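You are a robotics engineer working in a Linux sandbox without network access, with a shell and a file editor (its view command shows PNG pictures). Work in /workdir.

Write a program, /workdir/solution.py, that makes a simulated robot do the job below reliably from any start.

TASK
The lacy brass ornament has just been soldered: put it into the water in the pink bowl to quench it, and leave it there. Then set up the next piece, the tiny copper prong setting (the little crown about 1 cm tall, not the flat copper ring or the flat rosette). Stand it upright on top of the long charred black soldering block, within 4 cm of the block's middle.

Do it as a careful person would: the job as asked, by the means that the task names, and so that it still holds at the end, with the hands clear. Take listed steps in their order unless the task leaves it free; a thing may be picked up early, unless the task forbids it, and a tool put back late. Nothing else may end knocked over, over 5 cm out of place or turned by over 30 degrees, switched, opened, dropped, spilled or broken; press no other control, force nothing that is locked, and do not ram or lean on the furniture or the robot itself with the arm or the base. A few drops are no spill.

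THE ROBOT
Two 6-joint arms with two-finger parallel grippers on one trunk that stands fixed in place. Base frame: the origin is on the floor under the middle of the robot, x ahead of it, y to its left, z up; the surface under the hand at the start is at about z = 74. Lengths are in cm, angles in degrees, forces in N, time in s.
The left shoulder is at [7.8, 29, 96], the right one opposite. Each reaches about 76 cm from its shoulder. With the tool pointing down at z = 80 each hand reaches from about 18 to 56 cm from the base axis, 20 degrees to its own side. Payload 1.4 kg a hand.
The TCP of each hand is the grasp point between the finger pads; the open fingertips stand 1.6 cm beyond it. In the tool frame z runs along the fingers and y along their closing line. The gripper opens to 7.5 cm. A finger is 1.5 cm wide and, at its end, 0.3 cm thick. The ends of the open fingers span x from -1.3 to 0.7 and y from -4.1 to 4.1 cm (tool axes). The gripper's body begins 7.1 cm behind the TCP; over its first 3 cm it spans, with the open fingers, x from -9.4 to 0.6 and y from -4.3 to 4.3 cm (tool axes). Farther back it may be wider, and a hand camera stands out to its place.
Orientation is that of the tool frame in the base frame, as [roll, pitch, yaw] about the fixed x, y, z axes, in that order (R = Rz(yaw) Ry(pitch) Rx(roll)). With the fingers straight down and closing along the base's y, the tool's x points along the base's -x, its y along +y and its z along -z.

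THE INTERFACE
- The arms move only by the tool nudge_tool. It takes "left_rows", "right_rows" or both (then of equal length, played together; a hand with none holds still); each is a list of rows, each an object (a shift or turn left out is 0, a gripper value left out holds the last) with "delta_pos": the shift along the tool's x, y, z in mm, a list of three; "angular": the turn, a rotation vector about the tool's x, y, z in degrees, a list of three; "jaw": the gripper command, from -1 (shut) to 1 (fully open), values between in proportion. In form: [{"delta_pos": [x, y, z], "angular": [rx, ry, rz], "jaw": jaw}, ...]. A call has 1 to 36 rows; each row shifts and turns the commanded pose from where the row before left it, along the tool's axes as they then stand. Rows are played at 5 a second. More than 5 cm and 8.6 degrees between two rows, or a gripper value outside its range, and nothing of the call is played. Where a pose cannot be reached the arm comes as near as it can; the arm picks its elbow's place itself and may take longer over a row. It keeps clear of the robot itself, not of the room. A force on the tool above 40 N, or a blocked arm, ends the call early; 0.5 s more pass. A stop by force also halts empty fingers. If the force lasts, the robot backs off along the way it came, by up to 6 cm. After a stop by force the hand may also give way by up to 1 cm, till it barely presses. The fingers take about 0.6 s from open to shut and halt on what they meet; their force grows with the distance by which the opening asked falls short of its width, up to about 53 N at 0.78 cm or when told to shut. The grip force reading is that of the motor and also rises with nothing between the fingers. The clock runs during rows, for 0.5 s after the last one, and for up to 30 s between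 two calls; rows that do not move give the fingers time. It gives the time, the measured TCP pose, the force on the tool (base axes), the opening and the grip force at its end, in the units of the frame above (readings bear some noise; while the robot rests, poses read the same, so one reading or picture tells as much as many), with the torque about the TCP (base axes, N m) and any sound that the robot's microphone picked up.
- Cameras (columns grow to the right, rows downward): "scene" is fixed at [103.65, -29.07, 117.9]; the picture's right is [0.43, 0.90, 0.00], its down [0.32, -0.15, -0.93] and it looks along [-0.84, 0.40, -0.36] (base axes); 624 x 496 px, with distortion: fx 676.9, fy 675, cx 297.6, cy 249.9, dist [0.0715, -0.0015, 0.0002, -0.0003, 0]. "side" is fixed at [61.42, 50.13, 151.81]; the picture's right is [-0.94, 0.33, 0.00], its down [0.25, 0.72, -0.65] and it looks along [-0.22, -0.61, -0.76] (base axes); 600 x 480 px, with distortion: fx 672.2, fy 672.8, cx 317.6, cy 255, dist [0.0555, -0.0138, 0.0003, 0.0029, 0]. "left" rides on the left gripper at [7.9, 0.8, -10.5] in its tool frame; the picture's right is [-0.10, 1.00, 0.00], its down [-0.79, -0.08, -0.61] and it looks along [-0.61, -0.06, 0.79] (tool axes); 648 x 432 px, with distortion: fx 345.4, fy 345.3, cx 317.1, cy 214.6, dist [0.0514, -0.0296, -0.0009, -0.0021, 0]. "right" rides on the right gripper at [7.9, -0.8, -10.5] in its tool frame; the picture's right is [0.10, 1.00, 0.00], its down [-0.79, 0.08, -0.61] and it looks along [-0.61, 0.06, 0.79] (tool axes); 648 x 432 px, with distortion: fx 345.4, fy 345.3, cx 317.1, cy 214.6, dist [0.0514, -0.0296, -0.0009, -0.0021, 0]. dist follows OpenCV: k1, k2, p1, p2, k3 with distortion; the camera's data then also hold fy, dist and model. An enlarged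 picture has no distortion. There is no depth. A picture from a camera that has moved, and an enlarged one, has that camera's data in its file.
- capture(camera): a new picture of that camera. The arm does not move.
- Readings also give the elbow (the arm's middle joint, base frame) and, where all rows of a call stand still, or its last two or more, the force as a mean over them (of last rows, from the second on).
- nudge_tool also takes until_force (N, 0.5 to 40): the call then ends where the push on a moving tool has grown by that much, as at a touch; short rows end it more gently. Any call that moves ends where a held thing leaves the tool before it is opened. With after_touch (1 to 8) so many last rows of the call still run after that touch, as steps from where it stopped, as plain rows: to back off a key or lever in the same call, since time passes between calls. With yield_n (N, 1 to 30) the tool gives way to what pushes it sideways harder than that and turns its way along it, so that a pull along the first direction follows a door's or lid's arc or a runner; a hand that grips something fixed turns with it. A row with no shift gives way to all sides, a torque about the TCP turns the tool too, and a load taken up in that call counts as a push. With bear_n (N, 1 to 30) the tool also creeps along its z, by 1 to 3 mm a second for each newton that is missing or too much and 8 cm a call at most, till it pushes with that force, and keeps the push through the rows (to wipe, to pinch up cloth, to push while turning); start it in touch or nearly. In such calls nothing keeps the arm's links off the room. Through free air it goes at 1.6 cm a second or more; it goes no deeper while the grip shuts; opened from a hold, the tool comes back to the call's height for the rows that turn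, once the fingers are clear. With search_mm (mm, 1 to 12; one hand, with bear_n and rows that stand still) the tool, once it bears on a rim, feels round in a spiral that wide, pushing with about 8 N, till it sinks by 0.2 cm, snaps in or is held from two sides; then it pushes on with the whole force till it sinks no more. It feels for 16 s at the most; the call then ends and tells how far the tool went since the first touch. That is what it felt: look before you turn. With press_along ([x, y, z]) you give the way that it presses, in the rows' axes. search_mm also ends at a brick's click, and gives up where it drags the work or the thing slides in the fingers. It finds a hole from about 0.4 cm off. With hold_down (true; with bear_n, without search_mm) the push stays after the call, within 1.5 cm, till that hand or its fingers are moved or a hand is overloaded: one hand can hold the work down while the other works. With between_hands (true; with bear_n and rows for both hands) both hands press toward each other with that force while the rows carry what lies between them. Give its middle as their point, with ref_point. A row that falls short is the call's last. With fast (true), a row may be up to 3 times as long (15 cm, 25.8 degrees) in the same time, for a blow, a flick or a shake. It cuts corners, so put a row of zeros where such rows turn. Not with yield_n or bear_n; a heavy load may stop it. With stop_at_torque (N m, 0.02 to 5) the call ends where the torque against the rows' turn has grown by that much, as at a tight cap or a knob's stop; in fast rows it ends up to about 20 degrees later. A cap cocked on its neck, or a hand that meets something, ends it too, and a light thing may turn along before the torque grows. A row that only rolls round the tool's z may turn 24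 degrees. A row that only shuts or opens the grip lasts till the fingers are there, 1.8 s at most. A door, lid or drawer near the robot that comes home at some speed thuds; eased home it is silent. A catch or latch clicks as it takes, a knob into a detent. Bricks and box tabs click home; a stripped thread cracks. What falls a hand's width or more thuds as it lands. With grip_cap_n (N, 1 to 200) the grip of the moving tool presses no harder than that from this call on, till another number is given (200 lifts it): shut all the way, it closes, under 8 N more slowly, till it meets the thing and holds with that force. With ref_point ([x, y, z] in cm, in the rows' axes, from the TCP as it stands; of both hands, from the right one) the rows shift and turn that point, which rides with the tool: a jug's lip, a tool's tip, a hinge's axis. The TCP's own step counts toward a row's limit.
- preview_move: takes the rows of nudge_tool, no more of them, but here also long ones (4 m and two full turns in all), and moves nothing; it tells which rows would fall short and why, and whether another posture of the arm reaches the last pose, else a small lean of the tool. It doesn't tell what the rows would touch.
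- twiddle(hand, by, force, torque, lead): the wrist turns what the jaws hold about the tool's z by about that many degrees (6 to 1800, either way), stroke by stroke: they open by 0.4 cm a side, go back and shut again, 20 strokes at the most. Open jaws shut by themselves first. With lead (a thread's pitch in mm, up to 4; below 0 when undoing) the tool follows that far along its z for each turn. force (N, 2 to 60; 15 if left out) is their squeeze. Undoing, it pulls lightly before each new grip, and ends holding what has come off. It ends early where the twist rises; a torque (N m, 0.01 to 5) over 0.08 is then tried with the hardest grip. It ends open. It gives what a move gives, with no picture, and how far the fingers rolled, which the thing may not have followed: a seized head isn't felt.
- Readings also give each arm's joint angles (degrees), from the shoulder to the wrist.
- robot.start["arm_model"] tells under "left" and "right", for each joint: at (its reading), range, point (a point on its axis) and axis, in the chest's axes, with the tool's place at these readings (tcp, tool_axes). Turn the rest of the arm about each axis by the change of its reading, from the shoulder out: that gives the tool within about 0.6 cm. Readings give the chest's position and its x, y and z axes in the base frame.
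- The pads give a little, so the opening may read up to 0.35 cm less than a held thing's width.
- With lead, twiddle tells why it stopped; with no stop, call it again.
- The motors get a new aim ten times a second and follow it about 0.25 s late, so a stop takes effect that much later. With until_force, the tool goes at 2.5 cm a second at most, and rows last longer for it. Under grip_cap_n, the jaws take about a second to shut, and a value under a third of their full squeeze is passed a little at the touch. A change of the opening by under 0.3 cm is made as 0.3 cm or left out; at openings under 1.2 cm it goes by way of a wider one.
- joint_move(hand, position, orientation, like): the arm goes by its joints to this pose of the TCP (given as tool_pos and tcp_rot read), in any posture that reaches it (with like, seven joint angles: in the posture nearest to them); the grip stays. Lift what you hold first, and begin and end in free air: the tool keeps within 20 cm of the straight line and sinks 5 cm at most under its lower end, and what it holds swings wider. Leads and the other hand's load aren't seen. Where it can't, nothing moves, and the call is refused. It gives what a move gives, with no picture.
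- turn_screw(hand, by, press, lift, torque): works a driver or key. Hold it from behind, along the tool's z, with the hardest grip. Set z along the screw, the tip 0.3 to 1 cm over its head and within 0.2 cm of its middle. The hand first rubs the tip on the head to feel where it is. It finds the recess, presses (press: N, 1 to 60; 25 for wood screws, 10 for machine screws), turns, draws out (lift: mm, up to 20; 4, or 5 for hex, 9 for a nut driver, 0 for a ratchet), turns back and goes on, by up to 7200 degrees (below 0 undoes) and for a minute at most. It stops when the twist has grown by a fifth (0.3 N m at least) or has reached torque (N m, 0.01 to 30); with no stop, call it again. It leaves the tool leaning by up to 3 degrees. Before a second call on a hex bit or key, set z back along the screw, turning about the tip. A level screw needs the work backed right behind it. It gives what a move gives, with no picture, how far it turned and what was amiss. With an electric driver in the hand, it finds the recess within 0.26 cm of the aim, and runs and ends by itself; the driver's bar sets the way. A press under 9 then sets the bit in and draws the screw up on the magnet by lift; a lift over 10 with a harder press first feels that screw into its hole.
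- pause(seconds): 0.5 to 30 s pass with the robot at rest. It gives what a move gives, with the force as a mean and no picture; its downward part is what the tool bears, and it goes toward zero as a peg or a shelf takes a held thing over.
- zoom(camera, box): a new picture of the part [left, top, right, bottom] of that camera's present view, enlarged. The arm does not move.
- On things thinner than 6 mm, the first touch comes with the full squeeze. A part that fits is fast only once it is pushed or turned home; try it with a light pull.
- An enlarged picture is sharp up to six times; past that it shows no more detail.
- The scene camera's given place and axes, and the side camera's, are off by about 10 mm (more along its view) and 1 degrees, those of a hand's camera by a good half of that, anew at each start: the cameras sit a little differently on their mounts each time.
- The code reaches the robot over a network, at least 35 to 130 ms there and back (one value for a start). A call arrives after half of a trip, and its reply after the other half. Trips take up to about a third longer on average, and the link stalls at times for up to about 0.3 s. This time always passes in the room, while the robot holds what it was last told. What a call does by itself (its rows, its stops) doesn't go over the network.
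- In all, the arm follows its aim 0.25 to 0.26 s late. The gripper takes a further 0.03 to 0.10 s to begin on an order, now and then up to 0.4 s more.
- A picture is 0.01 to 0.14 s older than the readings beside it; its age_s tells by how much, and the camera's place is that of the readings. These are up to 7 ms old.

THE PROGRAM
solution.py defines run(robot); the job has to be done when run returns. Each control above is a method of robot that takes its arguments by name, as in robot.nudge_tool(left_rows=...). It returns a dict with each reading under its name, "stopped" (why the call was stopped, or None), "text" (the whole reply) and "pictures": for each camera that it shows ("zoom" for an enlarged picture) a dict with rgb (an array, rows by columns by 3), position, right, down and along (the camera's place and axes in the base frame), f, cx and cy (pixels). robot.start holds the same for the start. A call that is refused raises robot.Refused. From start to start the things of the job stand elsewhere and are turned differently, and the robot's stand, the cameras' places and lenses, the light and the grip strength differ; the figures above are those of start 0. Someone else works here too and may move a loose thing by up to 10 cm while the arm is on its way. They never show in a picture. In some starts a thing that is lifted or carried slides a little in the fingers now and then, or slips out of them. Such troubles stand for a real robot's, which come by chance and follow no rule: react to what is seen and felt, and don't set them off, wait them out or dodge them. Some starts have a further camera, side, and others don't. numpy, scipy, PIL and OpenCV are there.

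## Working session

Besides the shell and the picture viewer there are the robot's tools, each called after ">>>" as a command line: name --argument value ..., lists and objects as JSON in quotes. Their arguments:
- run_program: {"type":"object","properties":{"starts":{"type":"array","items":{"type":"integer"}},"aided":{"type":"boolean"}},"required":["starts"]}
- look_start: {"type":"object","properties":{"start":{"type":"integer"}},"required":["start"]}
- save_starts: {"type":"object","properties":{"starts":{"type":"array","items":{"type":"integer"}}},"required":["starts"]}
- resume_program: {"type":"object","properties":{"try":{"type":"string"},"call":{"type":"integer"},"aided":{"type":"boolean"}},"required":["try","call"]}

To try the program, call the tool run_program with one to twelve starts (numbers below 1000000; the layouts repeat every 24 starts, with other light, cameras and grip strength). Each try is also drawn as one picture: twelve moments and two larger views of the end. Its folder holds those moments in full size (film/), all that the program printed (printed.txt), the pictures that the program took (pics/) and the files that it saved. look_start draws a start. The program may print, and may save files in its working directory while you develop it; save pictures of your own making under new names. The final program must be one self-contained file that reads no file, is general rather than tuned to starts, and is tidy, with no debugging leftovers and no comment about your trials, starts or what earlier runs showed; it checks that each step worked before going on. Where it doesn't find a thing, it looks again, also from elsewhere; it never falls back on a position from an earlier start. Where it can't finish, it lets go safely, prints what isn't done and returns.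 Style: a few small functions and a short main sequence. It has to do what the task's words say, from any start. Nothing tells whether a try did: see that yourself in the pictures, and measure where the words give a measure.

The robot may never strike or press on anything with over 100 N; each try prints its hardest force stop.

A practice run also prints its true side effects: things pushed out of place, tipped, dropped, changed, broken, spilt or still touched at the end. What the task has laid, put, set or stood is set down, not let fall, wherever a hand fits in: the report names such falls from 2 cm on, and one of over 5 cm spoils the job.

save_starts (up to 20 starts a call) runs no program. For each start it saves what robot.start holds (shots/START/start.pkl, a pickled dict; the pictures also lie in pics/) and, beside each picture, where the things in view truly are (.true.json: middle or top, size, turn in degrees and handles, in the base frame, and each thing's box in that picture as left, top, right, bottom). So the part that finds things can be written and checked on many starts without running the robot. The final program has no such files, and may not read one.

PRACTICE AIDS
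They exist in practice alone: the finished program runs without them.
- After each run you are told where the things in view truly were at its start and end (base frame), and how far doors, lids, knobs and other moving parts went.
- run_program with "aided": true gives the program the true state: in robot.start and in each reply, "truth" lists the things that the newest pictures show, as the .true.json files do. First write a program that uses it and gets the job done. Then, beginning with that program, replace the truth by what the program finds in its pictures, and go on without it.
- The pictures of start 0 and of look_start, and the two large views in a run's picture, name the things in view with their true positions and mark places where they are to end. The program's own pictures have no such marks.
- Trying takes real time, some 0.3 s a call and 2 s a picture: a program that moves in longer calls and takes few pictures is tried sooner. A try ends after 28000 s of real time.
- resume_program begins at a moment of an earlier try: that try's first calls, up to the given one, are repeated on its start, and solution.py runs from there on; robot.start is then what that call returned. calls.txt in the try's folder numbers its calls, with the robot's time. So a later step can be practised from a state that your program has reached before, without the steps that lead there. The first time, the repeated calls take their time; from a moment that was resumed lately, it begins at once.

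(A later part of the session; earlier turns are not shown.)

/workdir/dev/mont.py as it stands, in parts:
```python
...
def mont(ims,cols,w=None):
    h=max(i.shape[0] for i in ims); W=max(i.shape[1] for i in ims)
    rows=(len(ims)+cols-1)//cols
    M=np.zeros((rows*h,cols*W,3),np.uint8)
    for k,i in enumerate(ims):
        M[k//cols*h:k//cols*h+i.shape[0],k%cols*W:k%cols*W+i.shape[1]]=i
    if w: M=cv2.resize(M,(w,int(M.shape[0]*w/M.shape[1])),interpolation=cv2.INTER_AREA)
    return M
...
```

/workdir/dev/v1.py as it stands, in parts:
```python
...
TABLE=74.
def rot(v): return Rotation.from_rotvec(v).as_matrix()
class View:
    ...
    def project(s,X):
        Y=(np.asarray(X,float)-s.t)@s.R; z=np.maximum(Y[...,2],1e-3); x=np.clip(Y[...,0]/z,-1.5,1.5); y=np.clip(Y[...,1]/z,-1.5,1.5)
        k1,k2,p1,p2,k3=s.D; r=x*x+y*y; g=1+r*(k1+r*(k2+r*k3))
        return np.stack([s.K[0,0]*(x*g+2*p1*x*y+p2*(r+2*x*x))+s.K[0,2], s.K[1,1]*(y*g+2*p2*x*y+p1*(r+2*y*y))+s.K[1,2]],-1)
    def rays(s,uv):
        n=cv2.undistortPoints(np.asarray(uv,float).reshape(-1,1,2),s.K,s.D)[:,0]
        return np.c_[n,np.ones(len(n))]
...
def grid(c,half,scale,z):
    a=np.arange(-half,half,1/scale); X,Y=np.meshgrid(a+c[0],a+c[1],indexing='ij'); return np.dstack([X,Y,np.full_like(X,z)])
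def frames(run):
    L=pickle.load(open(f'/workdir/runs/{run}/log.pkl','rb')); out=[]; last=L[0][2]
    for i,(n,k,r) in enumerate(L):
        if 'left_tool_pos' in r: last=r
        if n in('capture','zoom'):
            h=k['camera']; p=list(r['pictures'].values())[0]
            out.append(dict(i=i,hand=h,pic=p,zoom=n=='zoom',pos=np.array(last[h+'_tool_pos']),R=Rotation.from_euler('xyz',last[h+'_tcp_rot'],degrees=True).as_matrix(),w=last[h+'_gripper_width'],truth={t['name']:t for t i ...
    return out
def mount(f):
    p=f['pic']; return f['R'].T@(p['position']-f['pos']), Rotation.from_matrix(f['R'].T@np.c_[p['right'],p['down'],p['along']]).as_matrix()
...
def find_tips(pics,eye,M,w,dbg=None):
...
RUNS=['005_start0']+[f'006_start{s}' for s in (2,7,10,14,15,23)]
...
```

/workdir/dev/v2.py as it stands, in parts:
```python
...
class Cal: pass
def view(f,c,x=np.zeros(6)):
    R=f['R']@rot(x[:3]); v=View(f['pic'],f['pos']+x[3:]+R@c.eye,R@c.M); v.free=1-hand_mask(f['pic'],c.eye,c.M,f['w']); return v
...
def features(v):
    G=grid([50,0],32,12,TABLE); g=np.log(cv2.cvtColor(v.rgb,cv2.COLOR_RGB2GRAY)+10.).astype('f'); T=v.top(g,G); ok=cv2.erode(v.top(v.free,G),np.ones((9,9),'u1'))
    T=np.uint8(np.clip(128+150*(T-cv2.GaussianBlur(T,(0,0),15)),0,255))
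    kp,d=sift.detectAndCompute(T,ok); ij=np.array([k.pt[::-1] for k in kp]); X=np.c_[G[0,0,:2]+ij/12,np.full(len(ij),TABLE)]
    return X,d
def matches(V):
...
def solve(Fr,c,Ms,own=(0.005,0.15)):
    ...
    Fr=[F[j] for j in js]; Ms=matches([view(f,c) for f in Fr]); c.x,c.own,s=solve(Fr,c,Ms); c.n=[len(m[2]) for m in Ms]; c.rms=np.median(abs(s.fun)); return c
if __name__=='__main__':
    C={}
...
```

```bash
cd /workdir/dev; cat > t3.py <<'E'
from v2 import *
for run in RUNS:
    F=frames(run)
    for js in ((0,1,2,3),(4,5,6,7)):
        c=Cal(); eye,M=mount(F[js[0]]); c.eye,c.M,_=find_tips([F[j]['pic'] for j in js],eye,M,7.5)
        Fr=[F[j] for j in js]; Ms=matches([view(f,c) for f in Fr]); x,own,s=solve(Fr,c,Ms,(0.05,0.6))
        print(run,F[js[0]]['hand'][0],round(np.median(abs(s.fun)),2),'rot',*np.degrees(x[:3]+own[:,:3]).round(1),'z',x[5]+own[:,5])
E
python3 t3.py
```

```text
005_start0 l 0.46 rot [-1.8 -9.   0.3] [-3.1 -8.4  0.1] [-3.6 -8.2  0.6] [-2.1 -9.3 -0.1] z [-0.65 -0.13 -0.33 -0.91]
005_start0 r 0.41 rot [-0.5 -6.9 -2.1] [ 0.7 -6.4 -2.1] [ 1.9 -5.8 -2.5] [ 0.6 -6.3 -2. ] z [-1.09 -0.46 -0.04 -0.13]
006_start2 l 0.38 rot [ -2.9 -12.5   0.7] [ -4.3 -11.8   1. ] [ -4.9 -11.6   1.5] [ -2.5 -13.    0.3] z [-0.87 -0.12 -0.89 -1.66]
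006_start2 r 0.35 rot [ 8.2  4.3 -1.1] [ 7.2  5.6 -2.6] [ 8.3  6.1 -3.7] [ 9.7  3.6 -1.6] z [ 0.7  -0.12 -1.29 -0.33]
006_start7 l 0.46 rot [-5.1 -5.3  5.1] [-7.2 -3.6  4.8] [-6.4 -3.7  6.7] [-6.1 -5.7  5.2] z [-0.25  0.59 -0.54 -0.3 ]
006_start7 r 0.49 rot [-0.5 -0.3 -1.6] [ 0.9  1.4 -1.1] [ 1.4  1.1 -2. ] [ 2.1  0.7 -1. ] z [-0.64  0.06 -0.44  0.22]
006_start10 l 0.19 rot [-1.5 -1.9  0. ] [-1.5 -1.7 -0.1] [-1.6 -1.7  0.1] [-1.4 -2.3  0.2] z [ 0.02  0.04  0.01 -0.13]
006_start10 r 0.22 rot [-0.2 -1.9 -1.1] [ 0.3 -1.5 -1.1] [ 0.4 -1.6 -1.3] [ 0.  -1.6 -1.3] z [ 0.02  0.05 -0.04 -0.04]
006_start14 l 0.56 rot [-3.4 -8.2  4.3] [-4.7 -7.4  4.5] [-5.6 -7.1  5.9] [-4.1 -8.8  4.1] z [-0.3   0.03 -0.89 -1.12]
006_start14 r 0.56 rot [-2.7 -7.1  1. ] [-2.2 -6.7  1.2] [-1.9 -5.6  1.3] [-2.3 -5.3  0.9] z [-1.19 -0.53  0.51  0.43]
006_start15 l 0.27 rot [ 1.3 -3.4 -1.1] [ 0.8 -3.4 -1.3] [ 1.1 -3.  -1.3] [ 1.9 -2.9 -0.9] z [-0.17  0.12  0.2  -0.17]
006_start15 r 0.27 rot [ 0.6 -3.2  0.1] [ 0.9 -2.9  0.3] [ 0.9 -2.9  0.3] [ 0.4 -3.3 -0.2] z [-0.16  0.05  0.1  -0.13]
006_start23 l 0.46 rot [-0.7 -6.1  2.5] [-3.5 -5.3  1.7] [-2.2 -4.8  3.7] [-1.4 -5.8  2.4] z [-0.27  0.53 -0.38 -0.34]
006_start23 r 0.44 rot [-1.5 -1.8 -2.7] [ 1.  -0.8 -1.9] [ 1.4 -0.8 -2.5] [ 0.9 -1.1 -1.8] z [-0.84 -0.01 -0.35 -0.2 ]
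```

```bash
cd /workdir/dev; cat > t4.py <<'E'
from v2 import *
def solve2(Fr,c,Ms,own,lens):
    n=len(Fr)
    def res(x):
        P=[]
        for k,f in enumerate(Fr):
            y=x[:6]+x[10+6*k:16+6*k]; R=f['R']@rot(y[:3]); P.append((f['pos']+y[3:]+R@c.eye,R@c.M))
        def fix(r):
            q=r[:,:2]; q=(q+x[7:9])*(1+x[6]); q=q*(1+x[9]*(q*q).sum(1,keepdims=True)); return np.c_[q,np.ones(len(q))]
        r=[]
        for a,b,ra,rb in Ms:
            d=fix(ra)@P[a][1].T; X=P[a][0]+d*((TABLE-P[a][0][2])/d[:,2:]); Y=(X-P[b][0])@P[b][1]; e=(Y[:,:2]/Y[:,2:]-fix(rb)[:,:2]).ravel()*345/0.7/(1+x[6])
            r.append(e/(1+e*e)**.25)
        return np.r_[np.concatenate(r),x[:3]/.05,x[3:6]/.6,x[6:10]/lens,(x[10:].reshape(-1,6)/np.repeat(own,3)).ravel()]
    s=least_squares(res,np.zeros(10+6*n)); return s.x[:10],s.x[10:].reshape(-1,6),s
for run in RUNS[:5]:
    F=frames(run)
    for js in ((0,1,2,3),(4,5,6,7)):
        c=Cal(); eye,M=mount(F[js[0]]); c.eye,c.M,_=find_tips([F[j]['pic'] for j in js],eye,M,7.5)
        Fr=[F[j] for j in js]; Ms=matches([view(f,c) for f in Fr]); x,own,s=solve2(Fr,c,Ms,(0.01,0.3),[.1,.05,.05,.05])
        print(run,F[js[0]]['hand'][0],round(np.median(abs(s.fun)),2),'lens',x[6:]*100,'rot',*np.degrees(x[:3]+own[:,:3]).round(1),'z',x[5]+own[:,5])
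F=frames('006_start2'); js=(0,1,2,3)
c=Cal(); eye,M=mount(F[js[0]]); c.eye,c.M,_=find_tips([F[j]['pic'] for j in js],eye,M,7.5)
V=[view(F[j],c) for j in js]; Ms=matches(V); ims=[]
for a,b,ra,rb in Ms[:3]:
    im=V[a].rgb[:,:,::-1].copy(); im[V[a].free==0]//=2
    for u in V[a].project(V[a].t+ra@V[a].R.T): cv2.circle(im,tuple(map(int,u)),2,(0,255,0),-1)
    ims.append(im)
cv2.imwrite('a.png',mont(ims,3))
E
python3 t4.py
```

```text
005_start0 l 0.46 lens [-8.21 -5.26 -2.51 -1.57] rot [  1.1 -11.4   2.5] [ -0.5 -10.8   1.6] [ -1.2 -10.2   1.5] [  0.7 -11.3   2. ] z [-1.19 -0.69 -0.5  -0.69]
005_start0 r 0.43 lens [-2.02  7.28 -7.01  0.07] rot [-1.5 -7.5 -1.7] [-0.2 -8.3 -1.1] [ 1.3 -8.1 -1.2] [-0.1 -6.7 -1.4] z [-1.28 -0.87 -0.2   0.06]
006_start2 l 0.39 lens [-5.92 -4.19 -2.54 -1.01] rot [ -0.1 -15.    2.9] [ -1.6 -14.4   2.4] [ -2.3 -13.8   2.5] [  0.3 -14.9   2.5] z [-1.97 -1.18 -1.21 -1.74]
006_start2 r 0.35 lens [-1.34 -0.71 -1.2   0.18] rot [ 7.9  3.1 -1.1] [ 7.   4.5 -2.4] [ 8.   5.1 -3.6] [ 9.4  2.5 -1.6] z [ 0.41 -0.25 -1.29 -0.44]
006_start7 l 0.48 lens [-7.18  0.32 -0.   -3.91] rot [-3.4 -5.7  9.1] [-4.9 -3.7  8.4] [-4.7 -3.4  9.5] [-4.7 -6.   8.6] z [-0.02  0.34 -0.62 -0.03]
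006_start7 r 0.5 lens [-0.42 -1.4  -1.17 -0.51] rot [-0.3 -0.8 -2.3] [ 0.9  0.7 -1.8] [ 1.2  0.4 -2.7] [ 2.2 -0.  -1.7] z [-0.65  0.04 -0.57  0.04]
006_start10 l 0.18 lens [-0.45  0.39  0.55 -0.29] rot [-1.3 -1.7  0.3] [-1.3 -1.4  0.2] [-1.4 -1.3  0.3] [-1.3 -2.1  0.5] z [-0.06 -0.02 -0.02 -0.15]
006_start10 r 0.22 lens [ 0.22 -0.76  1.05 -0.48] rot [-0.1 -1.2 -2.1] [ 0.1 -0.7 -2.1] [ 0.2 -0.7 -2.2] [ 0.2 -1.  -2.2] z [-0.09 -0.06 -0.15 -0.15]
006_start14 l 0.51 lens [-11.84  -7.17  -0.12  -3.27] rot [  1.2 -10.3   9. ] [-0.4 -9.4  7.9] [-1.6 -8.6  8.3] [  0.3 -10.2   8.5] z [-1.33 -1.05 -1.34 -0.97]
006_start14 r 0.5 lens [-1.44  5.86 -1.96 -1.89] rot [-3.  -4.2  1.7] [-2.  -4.6  2.4] [-1.3 -4.   3.1] [-2.2 -2.3  2.1] z [-1.36 -1.02 -0.28  0.21]
```

View /workdir/dev/a.png

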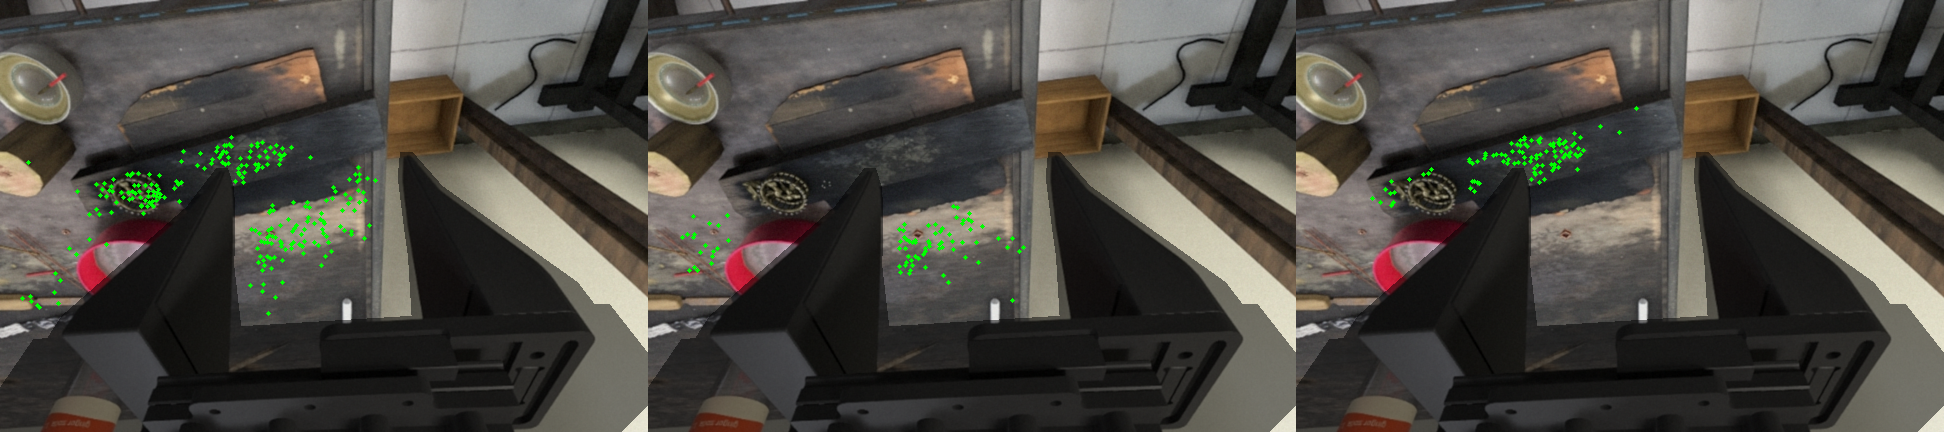

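```bash
cd /workdir/dev; cat > v3.py <<'E'
from v2 import *
def matches(V):
    Fs=[features(v) for v in V]; ia=[];ra=[]
    for a,b in itertools.combinations(range(len(V)),2):
        m=[p for p,q in cv2.BFMatcher().knnMatch(Fs[a][1],Fs[b][1],k=2) if p.distance<0.7*q.distance]
        A=Fs[a][0][[p.queryIdx for p in m]]; B=Fs[b][0][[p.trainIdx for p in m]]; ok=np.linalg.norm(A-B,axis=1)<4
        if ok.sum()<5: continue
        ia+=[(a,b)]*ok.sum(); ra.append(np.stack([V[a].rays(V[a].project(A[ok])),V[b].rays(V[b].project(B[ok]))],1))
    return np.array(ia),np.concatenate(ra)
def solve(Fr,c,I,rays,own=(0.01,0.25),verbose=False):
    n=len(Fr); Rs=np.array([f['R'] for f in Fr]); ps=np.array([f['pos'] for f in Fr]); rays=rays/np.linalg.norm(rays,axis=2,keepdims=True)
    def cross(x):
        y=x[:6]+x[6:].reshape(-1,6); R=Rs@rot(y[:,:3]); t=(ps+y[:,3:]+R@c.eye)[I]; d=np.einsum('nkij,nkj->nki',(R@c.M)[I],rays)
        b=t[:,1]-t[:,0]; nrm=np.cross(d[:,0],d[:,1]); 
        miss=(nrm*b).sum(1)/np.linalg.norm(np.cross(b,d[:,0]+d[:,1]),axis=1)*2
        s=(np.cross(b,d[:,1])*nrm).sum(1)/(nrm*nrm).sum(1)
        return t[:,0]+s[:,None]*d[:,0],miss,np.linalg.norm(nrm,axis=1)
    sig=np.r_[[.05]*3,[.6]*3,np.tile(np.repeat(own,3),n)]
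    def soft(e): return np.sign(e)*np.sqrt(np.log1p(e*e))
    def res(x,on,px):
        X,miss,par=cross(x); return np.r_[soft(miss*345/px),soft((X[on,2]-TABLE)*par[on]*345/30/px),x/sig*2]
    x=np.zeros(6+6*n); on=np.zeros(len(I),bool)
    for px in (5,1): x=least_squares(res,x,args=(on,px),x_scale=sig,ftol=1e-4).x
    X,miss,par=cross(x); good=(abs(miss)*345<1)&(par>0.12)
    best=max(((np.sum(good&(abs(h-z)<0.3)),z,sx,sy) for sx in np.arange(-.1,.101,.01) for sy in np.arange(-.1,.101,.01) for h in [X[:,2]-sx*(X[:,0]-45)-sy*X[:,1]] for z in np.arange(72,76,.2)))
    on=good&(abs(X[:,2]-best[2]*(X[:,0]-45)-best[3]*X[:,1]-best[1])<0.4); x1=x.copy()
    for px in (3,1): x=least_squares(res,x,args=(on,px),x_scale=sig,ftol=1e-4).x
    X,miss,par=cross(x)
    if verbose: print('   stage1',np.degrees(x1[:3]),np.array(best),'n',len(I),good.sum(),on.sum(),'miss',np.median(abs(miss))*345,'zres',np.median(abs(X[on,2]-74)))
    return x[:6],x[6:].reshape(-1,6),X[(abs(miss)*345<1)&(par>.12)]
def calib(F,js,verbose=False):
    c=Cal(); eye,M=mount(F[js[0]]); c.eye,c.M,_=find_tips([F[j]['pic'] for j in js],eye,M,7.5)
    Fr=[F[j] for j in js]; c.x,c.own,c.X=solve(Fr,c,*matches([view(f,c) for f in Fr]),verbose=verbose); return c
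if __name__=='__main__':
    C={}
    for run in RUNS:
        F=frames(run)
        for js in ((0,1,2,3),(4,5,6,7)):
            t=time.time(); c=calib(F,js,True); C[run,F[js[0]]['hand']]=vars(c)
            z=c.X[:,2]; b=c.X[(z>76.7)&(z<78)]
            print(run,F[js[0]]['hand'][0],'rot',np.degrees(c.x[:3]),'pos',c.x[3:],'own',np.degrees(c.own[:,:3]).std(0),c.own[:,3:].std(0),'block z',np.median(b[:,2]).round(2),round(time.time()-t,1))
    pickle.dump(C,open('cal.pkl','wb'))
E
python3 v3.py
```

```text
   stage1 [-1.28 -0.32 -1.21] [497.    73.8   -0.03  -0.  ] n 1783 1012 529 miss 0.1158796054289782 zres 0.08657894428537816
005_start0 l rot [-1.35 -1.92 -0.77] pos [-0.   -0.   -0.07] own [0.14 0.23 0.15] [0.06 0.03 0.09] block z 77.33 1.7
   stage1 [ 0.05  0.26 -2.2 ] [351.    73.8    0.01   0.02] n 2119 1072 393 miss 0.1319535980550647 zres 0.109080858221418
005_start0 r rot [ 0.97  0.96 -2.14] pos [0.   0.   0.08] own [0.23 0.22 0.17] [0.05 0.08 0.06] block z 77.35 2.4
   stage1 [-1.4  -0.18 -1.28] [349.    74.4   -0.1    0.01] n 1471 787 383 miss 0.15483676426225718 zres 0.13655782928327653
006_start2 l rot [-1.42 -4.84 -0.11] pos [-0.    0.   -0.51] own [0.4  0.23 0.12] [0.07 0.17 0.22] block z 76.85 2.0
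   stage1 [ 1.31  1.09 -2.19] [399.    74.8    0.05   0.08] n 2415 1282 451 miss 0.13948391915454084 zres 0.11818207622731336
006_start2 r rot [ 3.93  4.31 -1.7 ] pos [-0.    0.    0.04] own [0.63 0.56 0.4 ] [0.07 0.15 0.26] block z 76.87 2.4
   stage1 [-1.58  0.39  5.49] [379.    73.8    0.03  -0.03] n 1308 776 425 miss 0.16137484099280525 zres 0.12182932131585744
006_start7 l rot [-2.26  2.    5.19] pos [ 0.   -0.    0.14] own [0.31 0.45 0.23] [0.11 0.13 0.15] block z 77.44 2.0
   stage1 [-0.59  0.57 -2.06] [314.    73.8    0.04   0.04] n 1445 800 368 miss 0.16064217478720694 zres 0.12360819259296107
006_start7 r rot [ 0.75  2.9  -1.57] pos [-0.    0.    0.14] own [0.47 0.29 0.27] [0.08 0.12 0.19] block z 77.41 2.0
   stage1 [-1.07 -0.41 -0.41] [1075.     73.8    -0.03    0.01] n 2366 1484 1139 miss 0.10396258606380937 zres 0.07337936925776489
006_start10 l rot [-1.06 -1.97  0.01] pos [-0.    0.   -0.13] own [0.08 0.2  0.15] [0.05 0.03 0.08] block z 77.31 1.7
   stage1 [-0.34 -0.37 -1.57] [638.    73.8   -0.03   0.01] n 2224 1178 698 miss 0.11172978218154526 zres 0.09840559322854858
006_start10 r rot [ 0.11 -1.85 -2.06] pos [ 0.    0.   -0.06] own [0.13 0.17 0.1 ] [0.05 0.06 0.05] block z 77.3 1.7
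   stage1 [-0.09  0.57  4.02] [278.    73.8   -0.01  -0.02] n 1106 607 313 miss 0.21751045397561206 zres 0.12415895756851114
006_start14 l rot [-0.85  0.34  4.17] pos [-0.   -0.    0.06] own [0.23 0.21 0.21] [0.04 0.07 0.05] block z 77.22 1.9
   stage1 [-0.35 -0.62  2.76] [448.    73.8   -0.02  -0.  ] n 2027 1073 497 miss 0.12311754855271127 zres 0.11080479113066133
006_start14 r rot [-0.35 -1.7   2.42] pos [-0.   -0.   -0.06] own [0.11 0.15 0.1 ] [0.09 0.06 0.07] block z 77.23 2.2
   stage1 [ 0.47 -0.41 -1.98] [364.    73.6   -0.05   0.02] n 1378 648 410 miss 0.16955100463290806 zres 0.13276682322653244
006_start15 l rot [ 0.94 -3.23 -1.2 ] pos [-0.    0.   -0.15] own [0.35 0.2  0.12] [0.1  0.09 0.16] block z 77.39 1.9
   stage1 [ 0.78 -0.54  0.74] [480.    73.8   -0.04  -0.  ] n 1668 837 525 miss 0.14328336083899018 zres 0.10323633243643826
006_start15 r rot [ 0.85 -2.93  0.05] pos [-0.    0.   -0.14] own [0.2  0.23 0.17] [0.05 0.06 0.12] block z 77.4 3.1
   stage1 [1.14 0.43 2.21] [498.    73.6    0.03  -0.01] n 1560 936 545 miss 0.1360672175813596 zres 0.10512617118453704
006_start23 l rot [0.87 2.09 1.8 ] pos [0.  0.  0.2] own [0.2  0.16 0.16] [0.04 0.14 0.1 ] block z 77.44 1.4
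   stage1 [-0.65  0.64 -3.85] [726.    74.    -0.01   0.01] n 2239 1270 789 miss 0.10546717474160883 zres 0.08035829928594751
006_start23 r rot [-0.02  0.3  -4.05] pos [ 0.    0.   -0.07] own [0.23 0.15 0.15] [0.01 0.07 0.03] block z 77.32 1.8
```

```bash
cd /workdir/dev; cat > t5.py <<'E'
from v3 import *
C=pickle.load(open('cal.pkl','rb'))
def getcal(run,h):
    c=Cal(); c.__dict__.update(C[run,h]); return c
def redness(rgb):
    r=cv2.GaussianBlur(rgb.astype('f'),(0,0),0.8)+12; return np.log(r[...,0]/r[...,1])
if __name__=='__main__':
  ims=[]
  for run in RUNS:
    F=frames(run); c=getcal(run,'left')
    for j in (1,20,22,24,26,38):
        f=F[j]; v=view(f,c,c.x); t=f['truth'].get('copper prong setting')
        if not t: ims.append(np.zeros((120,240,3),'u1')); continue
        X=np.array(t['centre']); u=v.project(X); h=2.2*v.K[0,0]/np.linalg.norm(X-v.t)
        A=np.array([[60/h,0,60-u[0]*60/h],[0,60/h,60-u[1]*60/h]])
        im=cv2.warpAffine(v.rgb,A,(120,120)); q=cv2.warpAffine(redness(v.rgb),A,(120,120)); q-=np.median(q)
        ims.append(np.hstack([im[:,:,::-1],cv2.applyColorMap(np.uint8(np.clip(q*250+40,0,255)),cv2.COLORMAP_TURBO)]))
  cv2.imwrite('a.png',mont(ims,6))
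E
python3 t5.py
```

```text
(no output)
```

View /workdir/dev/a.png

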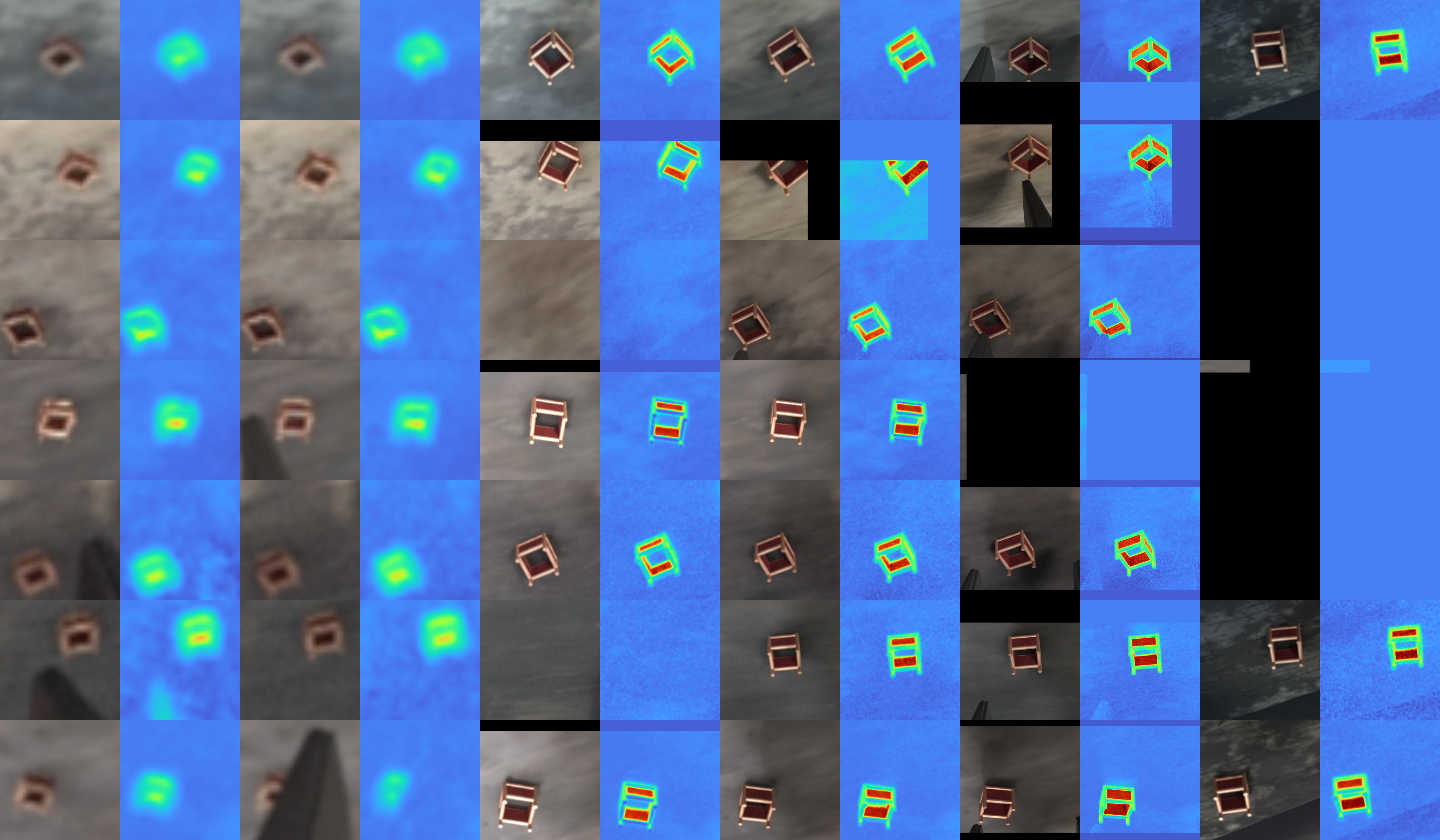

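```bash
cd /workdir/dev; cat > v4.py <<'E'
from t5 import *
from scipy.optimize import minimize
def crown_model(h=.49,pr=.065,rr=.055,zt=.6,zb=.06,H=.9,cop=.4,hr=None,hw=None):
    x,y,z=np.mgrid[-.6:.6:.02,-.6:.6:.02,0:1:.02].reshape(3,-1); a,b=np.maximum(abs(x),abs(y)),np.minimum(abs(x),abs(y))
    hr=hr or h; hw=hw or h
    frame=(np.hypot(a-h,b-h)<pr)&(z<H)|(np.minimum(np.hypot(a-hr,z-zb),np.hypot(a-hr,z-zt))<rr)&(b<h)
    keep=frame|(abs(a-hw)<.015)&(z<zt)
    return np.c_[x,y,z-.45][keep],np.where(frame,cop,1)[keep].astype('f')
MODEL=crown_model()
def draw(v,X,Q,model):
    P=X+model[0]@Q.T; o=np.argsort(-((P-v.t)@v.R[:,2])); u=np.clip(np.int32(v.project(P[o])+.5),0,119); im=np.zeros((120,120),'f'); im[u[:,1],u[:,0]]=model[1][o]
    return cv2.GaussianBlur(im,(0,0),1.)
def facing(v,X,scale=30,n=120):
    d=X-v.t; D=np.linalg.norm(d); z=d/D; x=np.cross(v.R[:,1],z); x/=np.linalg.norm(x)
    w=View(dict(rgb=None,f=scale*D,cx=n/2,cy=n/2),v.t,np.c_[x,np.cross(z,x),z])
    uv=np.dstack(np.meshgrid(np.arange(n),np.arange(n))); G=w.t+(w.rays(uv)@w.R.T).reshape(n,n,3); return w,G
def Rq(yaw,tip): return Rotation.from_euler('yz',[tip,yaw],degrees=True).as_matrix()
def fit_crown(v,X,model=MODEL,tips=(0,90,180)):
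    w,G=facing(v,X); q=v.top(cv2.GaussianBlur(redness(v.rgb),(0,0),max(.3,.5*v.K[0,0]/w.K[0,0])),G); q=np.clip(q-np.median(q),0,.8); out=[]
    for tip in tips:
        best=(-1,)
        for yaw in range(0,360 if tip==90 else 90,15):
            _,s,_,loc=cv2.minMaxLoc(cv2.matchTemplate(q,draw(w,X,Rq(yaw,tip),model)[26:-26,26:-26],cv2.TM_CCOEFF_NORMED))
            best=max(best,(s,yaw,loc))
        s,yaw,loc=best; d=np.r_[(np.array(loc)-26)/30,0]; a,b=loc
        def cost(p): return -np.corrcoef(draw(w,X+w.R@(d+p[:3]*[1,1,0])+(X+w.R@d-w.t)*p[2],Rq(yaw+p[3],tip),model)[b:b+68,a:a+68].ravel(),q[b:b+68,a:a+68].ravel())[0,1]
        r=minimize(cost,np.zeros(4),method='Nelder-Mead',options=dict(initial_simplex=np.vstack([np.zeros(4),np.diag([.04,.04,.05,7])]),maxfev=120)); p=r.x
        out.append((-r.fun,tip,X+w.R@(d+p[:3]*[1,1,0])+(X+w.R@d-w.t)*p[2],yaw+p[3]))
    return out,w,q
def blob_at(v,X):
    G=grid(X,3,10,X[2]); q=cv2.GaussianBlur(v.top(redness(v.rgb),G),(0,0),4); return G[np.unravel_index(q.argmax(),q.shape)]
if __name__=='__main__':
  ims=[]
  for run in RUNS:
    F=frames(run); c=getcal(run,'left')
    for j in (22,24,26,28,38):
        f=F[j]; v=view(f,c,c.x); t=f['truth'].get('copper prong setting')
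        if not t: continue
        X=blob_at(v,np.array(t['centre'])); u=v.project(X)
        if not (60<u[0]<v.rgb.shape[1]-60 and 60<u[1]<v.rgb.shape[0]-60): continue
        t0=time.time(); o,w,q=fit_crown(v,X)
        if o[0][0]<.3: continue
        print(run,j,np.array([a[0] for a in o]),'err',o[0][2]-t['centre'],'yaw',round((o[0][3]-t['yaw']+45)%90-45),'dist',np.linalg.norm(X-v.t).round(1),round(time.time()-t0,1))
        ims.append(cv2.applyColorMap(np.uint8(np.hstack([q/.8,draw(w,o[0][2],Rq(o[0][3],0),MODEL)])*255),cv2.COLORMAP_TURBO))
  cv2.imwrite('a.png',mont(ims[:12],6))
E
python3 v4.py
```

```text
005_start0 22 [0.96 0.75 0.91] err [ 0.36  0.29 -0.56] yaw 1 dist 20.9 0.8
005_start0 24 [0.97 0.92 0.93] err [ 0.46  0.41 -0.69] yaw 0 dist 18.1 0.8
005_start0 26 [0.97 0.83 0.93] err [ 0.23  0.28 -0.13] yaw -1 dist 15.5 0.9
005_start0 28 [0.97 0.85 0.94] err [ 0.06  0.1  -0.34] yaw 1 dist 14.6 0.8
005_start0 38 [0.97 0.93 0.93] err [ 0.19  0.29 -0.58] yaw 0 dist 18.4 0.7
006_start2 26 [0.97 0.84 0.94] err [ 0.06  0.44 -0.95] yaw 0 dist 13.4 0.8
006_start7 22 [0.95 0.57 0.9 ] err [ 1.88 -2.4   2.93] yaw -1 dist 23.2 0.8
006_start7 24 [0.97 0.74 0.93] err [ 0.11 -1.4   0.35] yaw -2 dist 18.0 0.8
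006_start7 26 [0.97 0.77 0.92] err [-0.   -1.31  0.3 ] yaw -1 dist 16.2 0.7
006_start7 28 [0.83 0.75 0.81] err [ 0.38 -1.49 -0.4 ] yaw -17 dist 15.7 0.8
006_start10 22 [0.91 0.78 0.87] err [ 0.58  0.1  -0.67] yaw 0 dist 19.3 0.7
006_start10 24 [0.95 0.91 0.91] err [ 0.53  0.13 -0.45] yaw 0 dist 16.3 0.8
006_start10 26 [0.65 0.64 0.61] err [-4.71 -2.69  3.11] yaw 28 dist 13.9 0.7
006_start10 28 [0.61 0.81 0.8 ] err [-5.63 -3.09  3.1 ] yaw 23 dist 13.0 0.7
006_start14 22 [0.95 0.78 0.9 ] err [ 0.47 -0.23  0.29] yaw 0 dist 19.8 0.7
006_start14 24 [0.97 0.87 0.93] err [ 0.44 -0.28  0.3 ] yaw 0 dist 16.9 0.7
006_start14 26 [0.98 0.89 0.94] err [ 0.22 -0.26  0.38] yaw 0 dist 14.9 0.7
006_start14 28 [0.98 0.9  0.95] err [ 0.11 -0.26  0.39] yaw -1 dist 14.6 0.7
006_start15 22 [0.56 0.71 0.6 ] err [ 5.59 -2.06 -1.86] yaw 44 dist 21.7 0.7
006_start15 24 [0.98 0.94 0.94] err [ 0.68  0.13 -1.08] yaw 1 dist 16.7 0.7
006_start15 26 [0.98 0.96 0.95] err [ 0.58  0.15 -0.88] yaw 1 dist 14.9 0.8
006_start15 28 [0.98 0.9  0.95] err [ 0.19 -0.06 -0.71] yaw 0 dist 13.1 0.8
006_start15 38 [0.97 0.93 0.94] err [ 0.35  0.85 -0.89] yaw 2 dist 17.4 0.7
006_start23 22 [0.93 0.88 0.89] err [ 0.46 -1.12  0.15] yaw 2 dist 19.9 0.7
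006_start23 24 [0.96 0.93 0.92] err [ 0.2  -1.07  0.57] yaw 1 dist 17.5 0.7
006_start23 26 [0.97 0.84 0.93] err [-0.11 -0.93  0.82] yaw 2 dist 16.3 0.8
006_start23 38 [0.97 0.95 0.93] err [ 0.1  -1.08  0.3 ] yaw 1 dist 18.4 0.7
```

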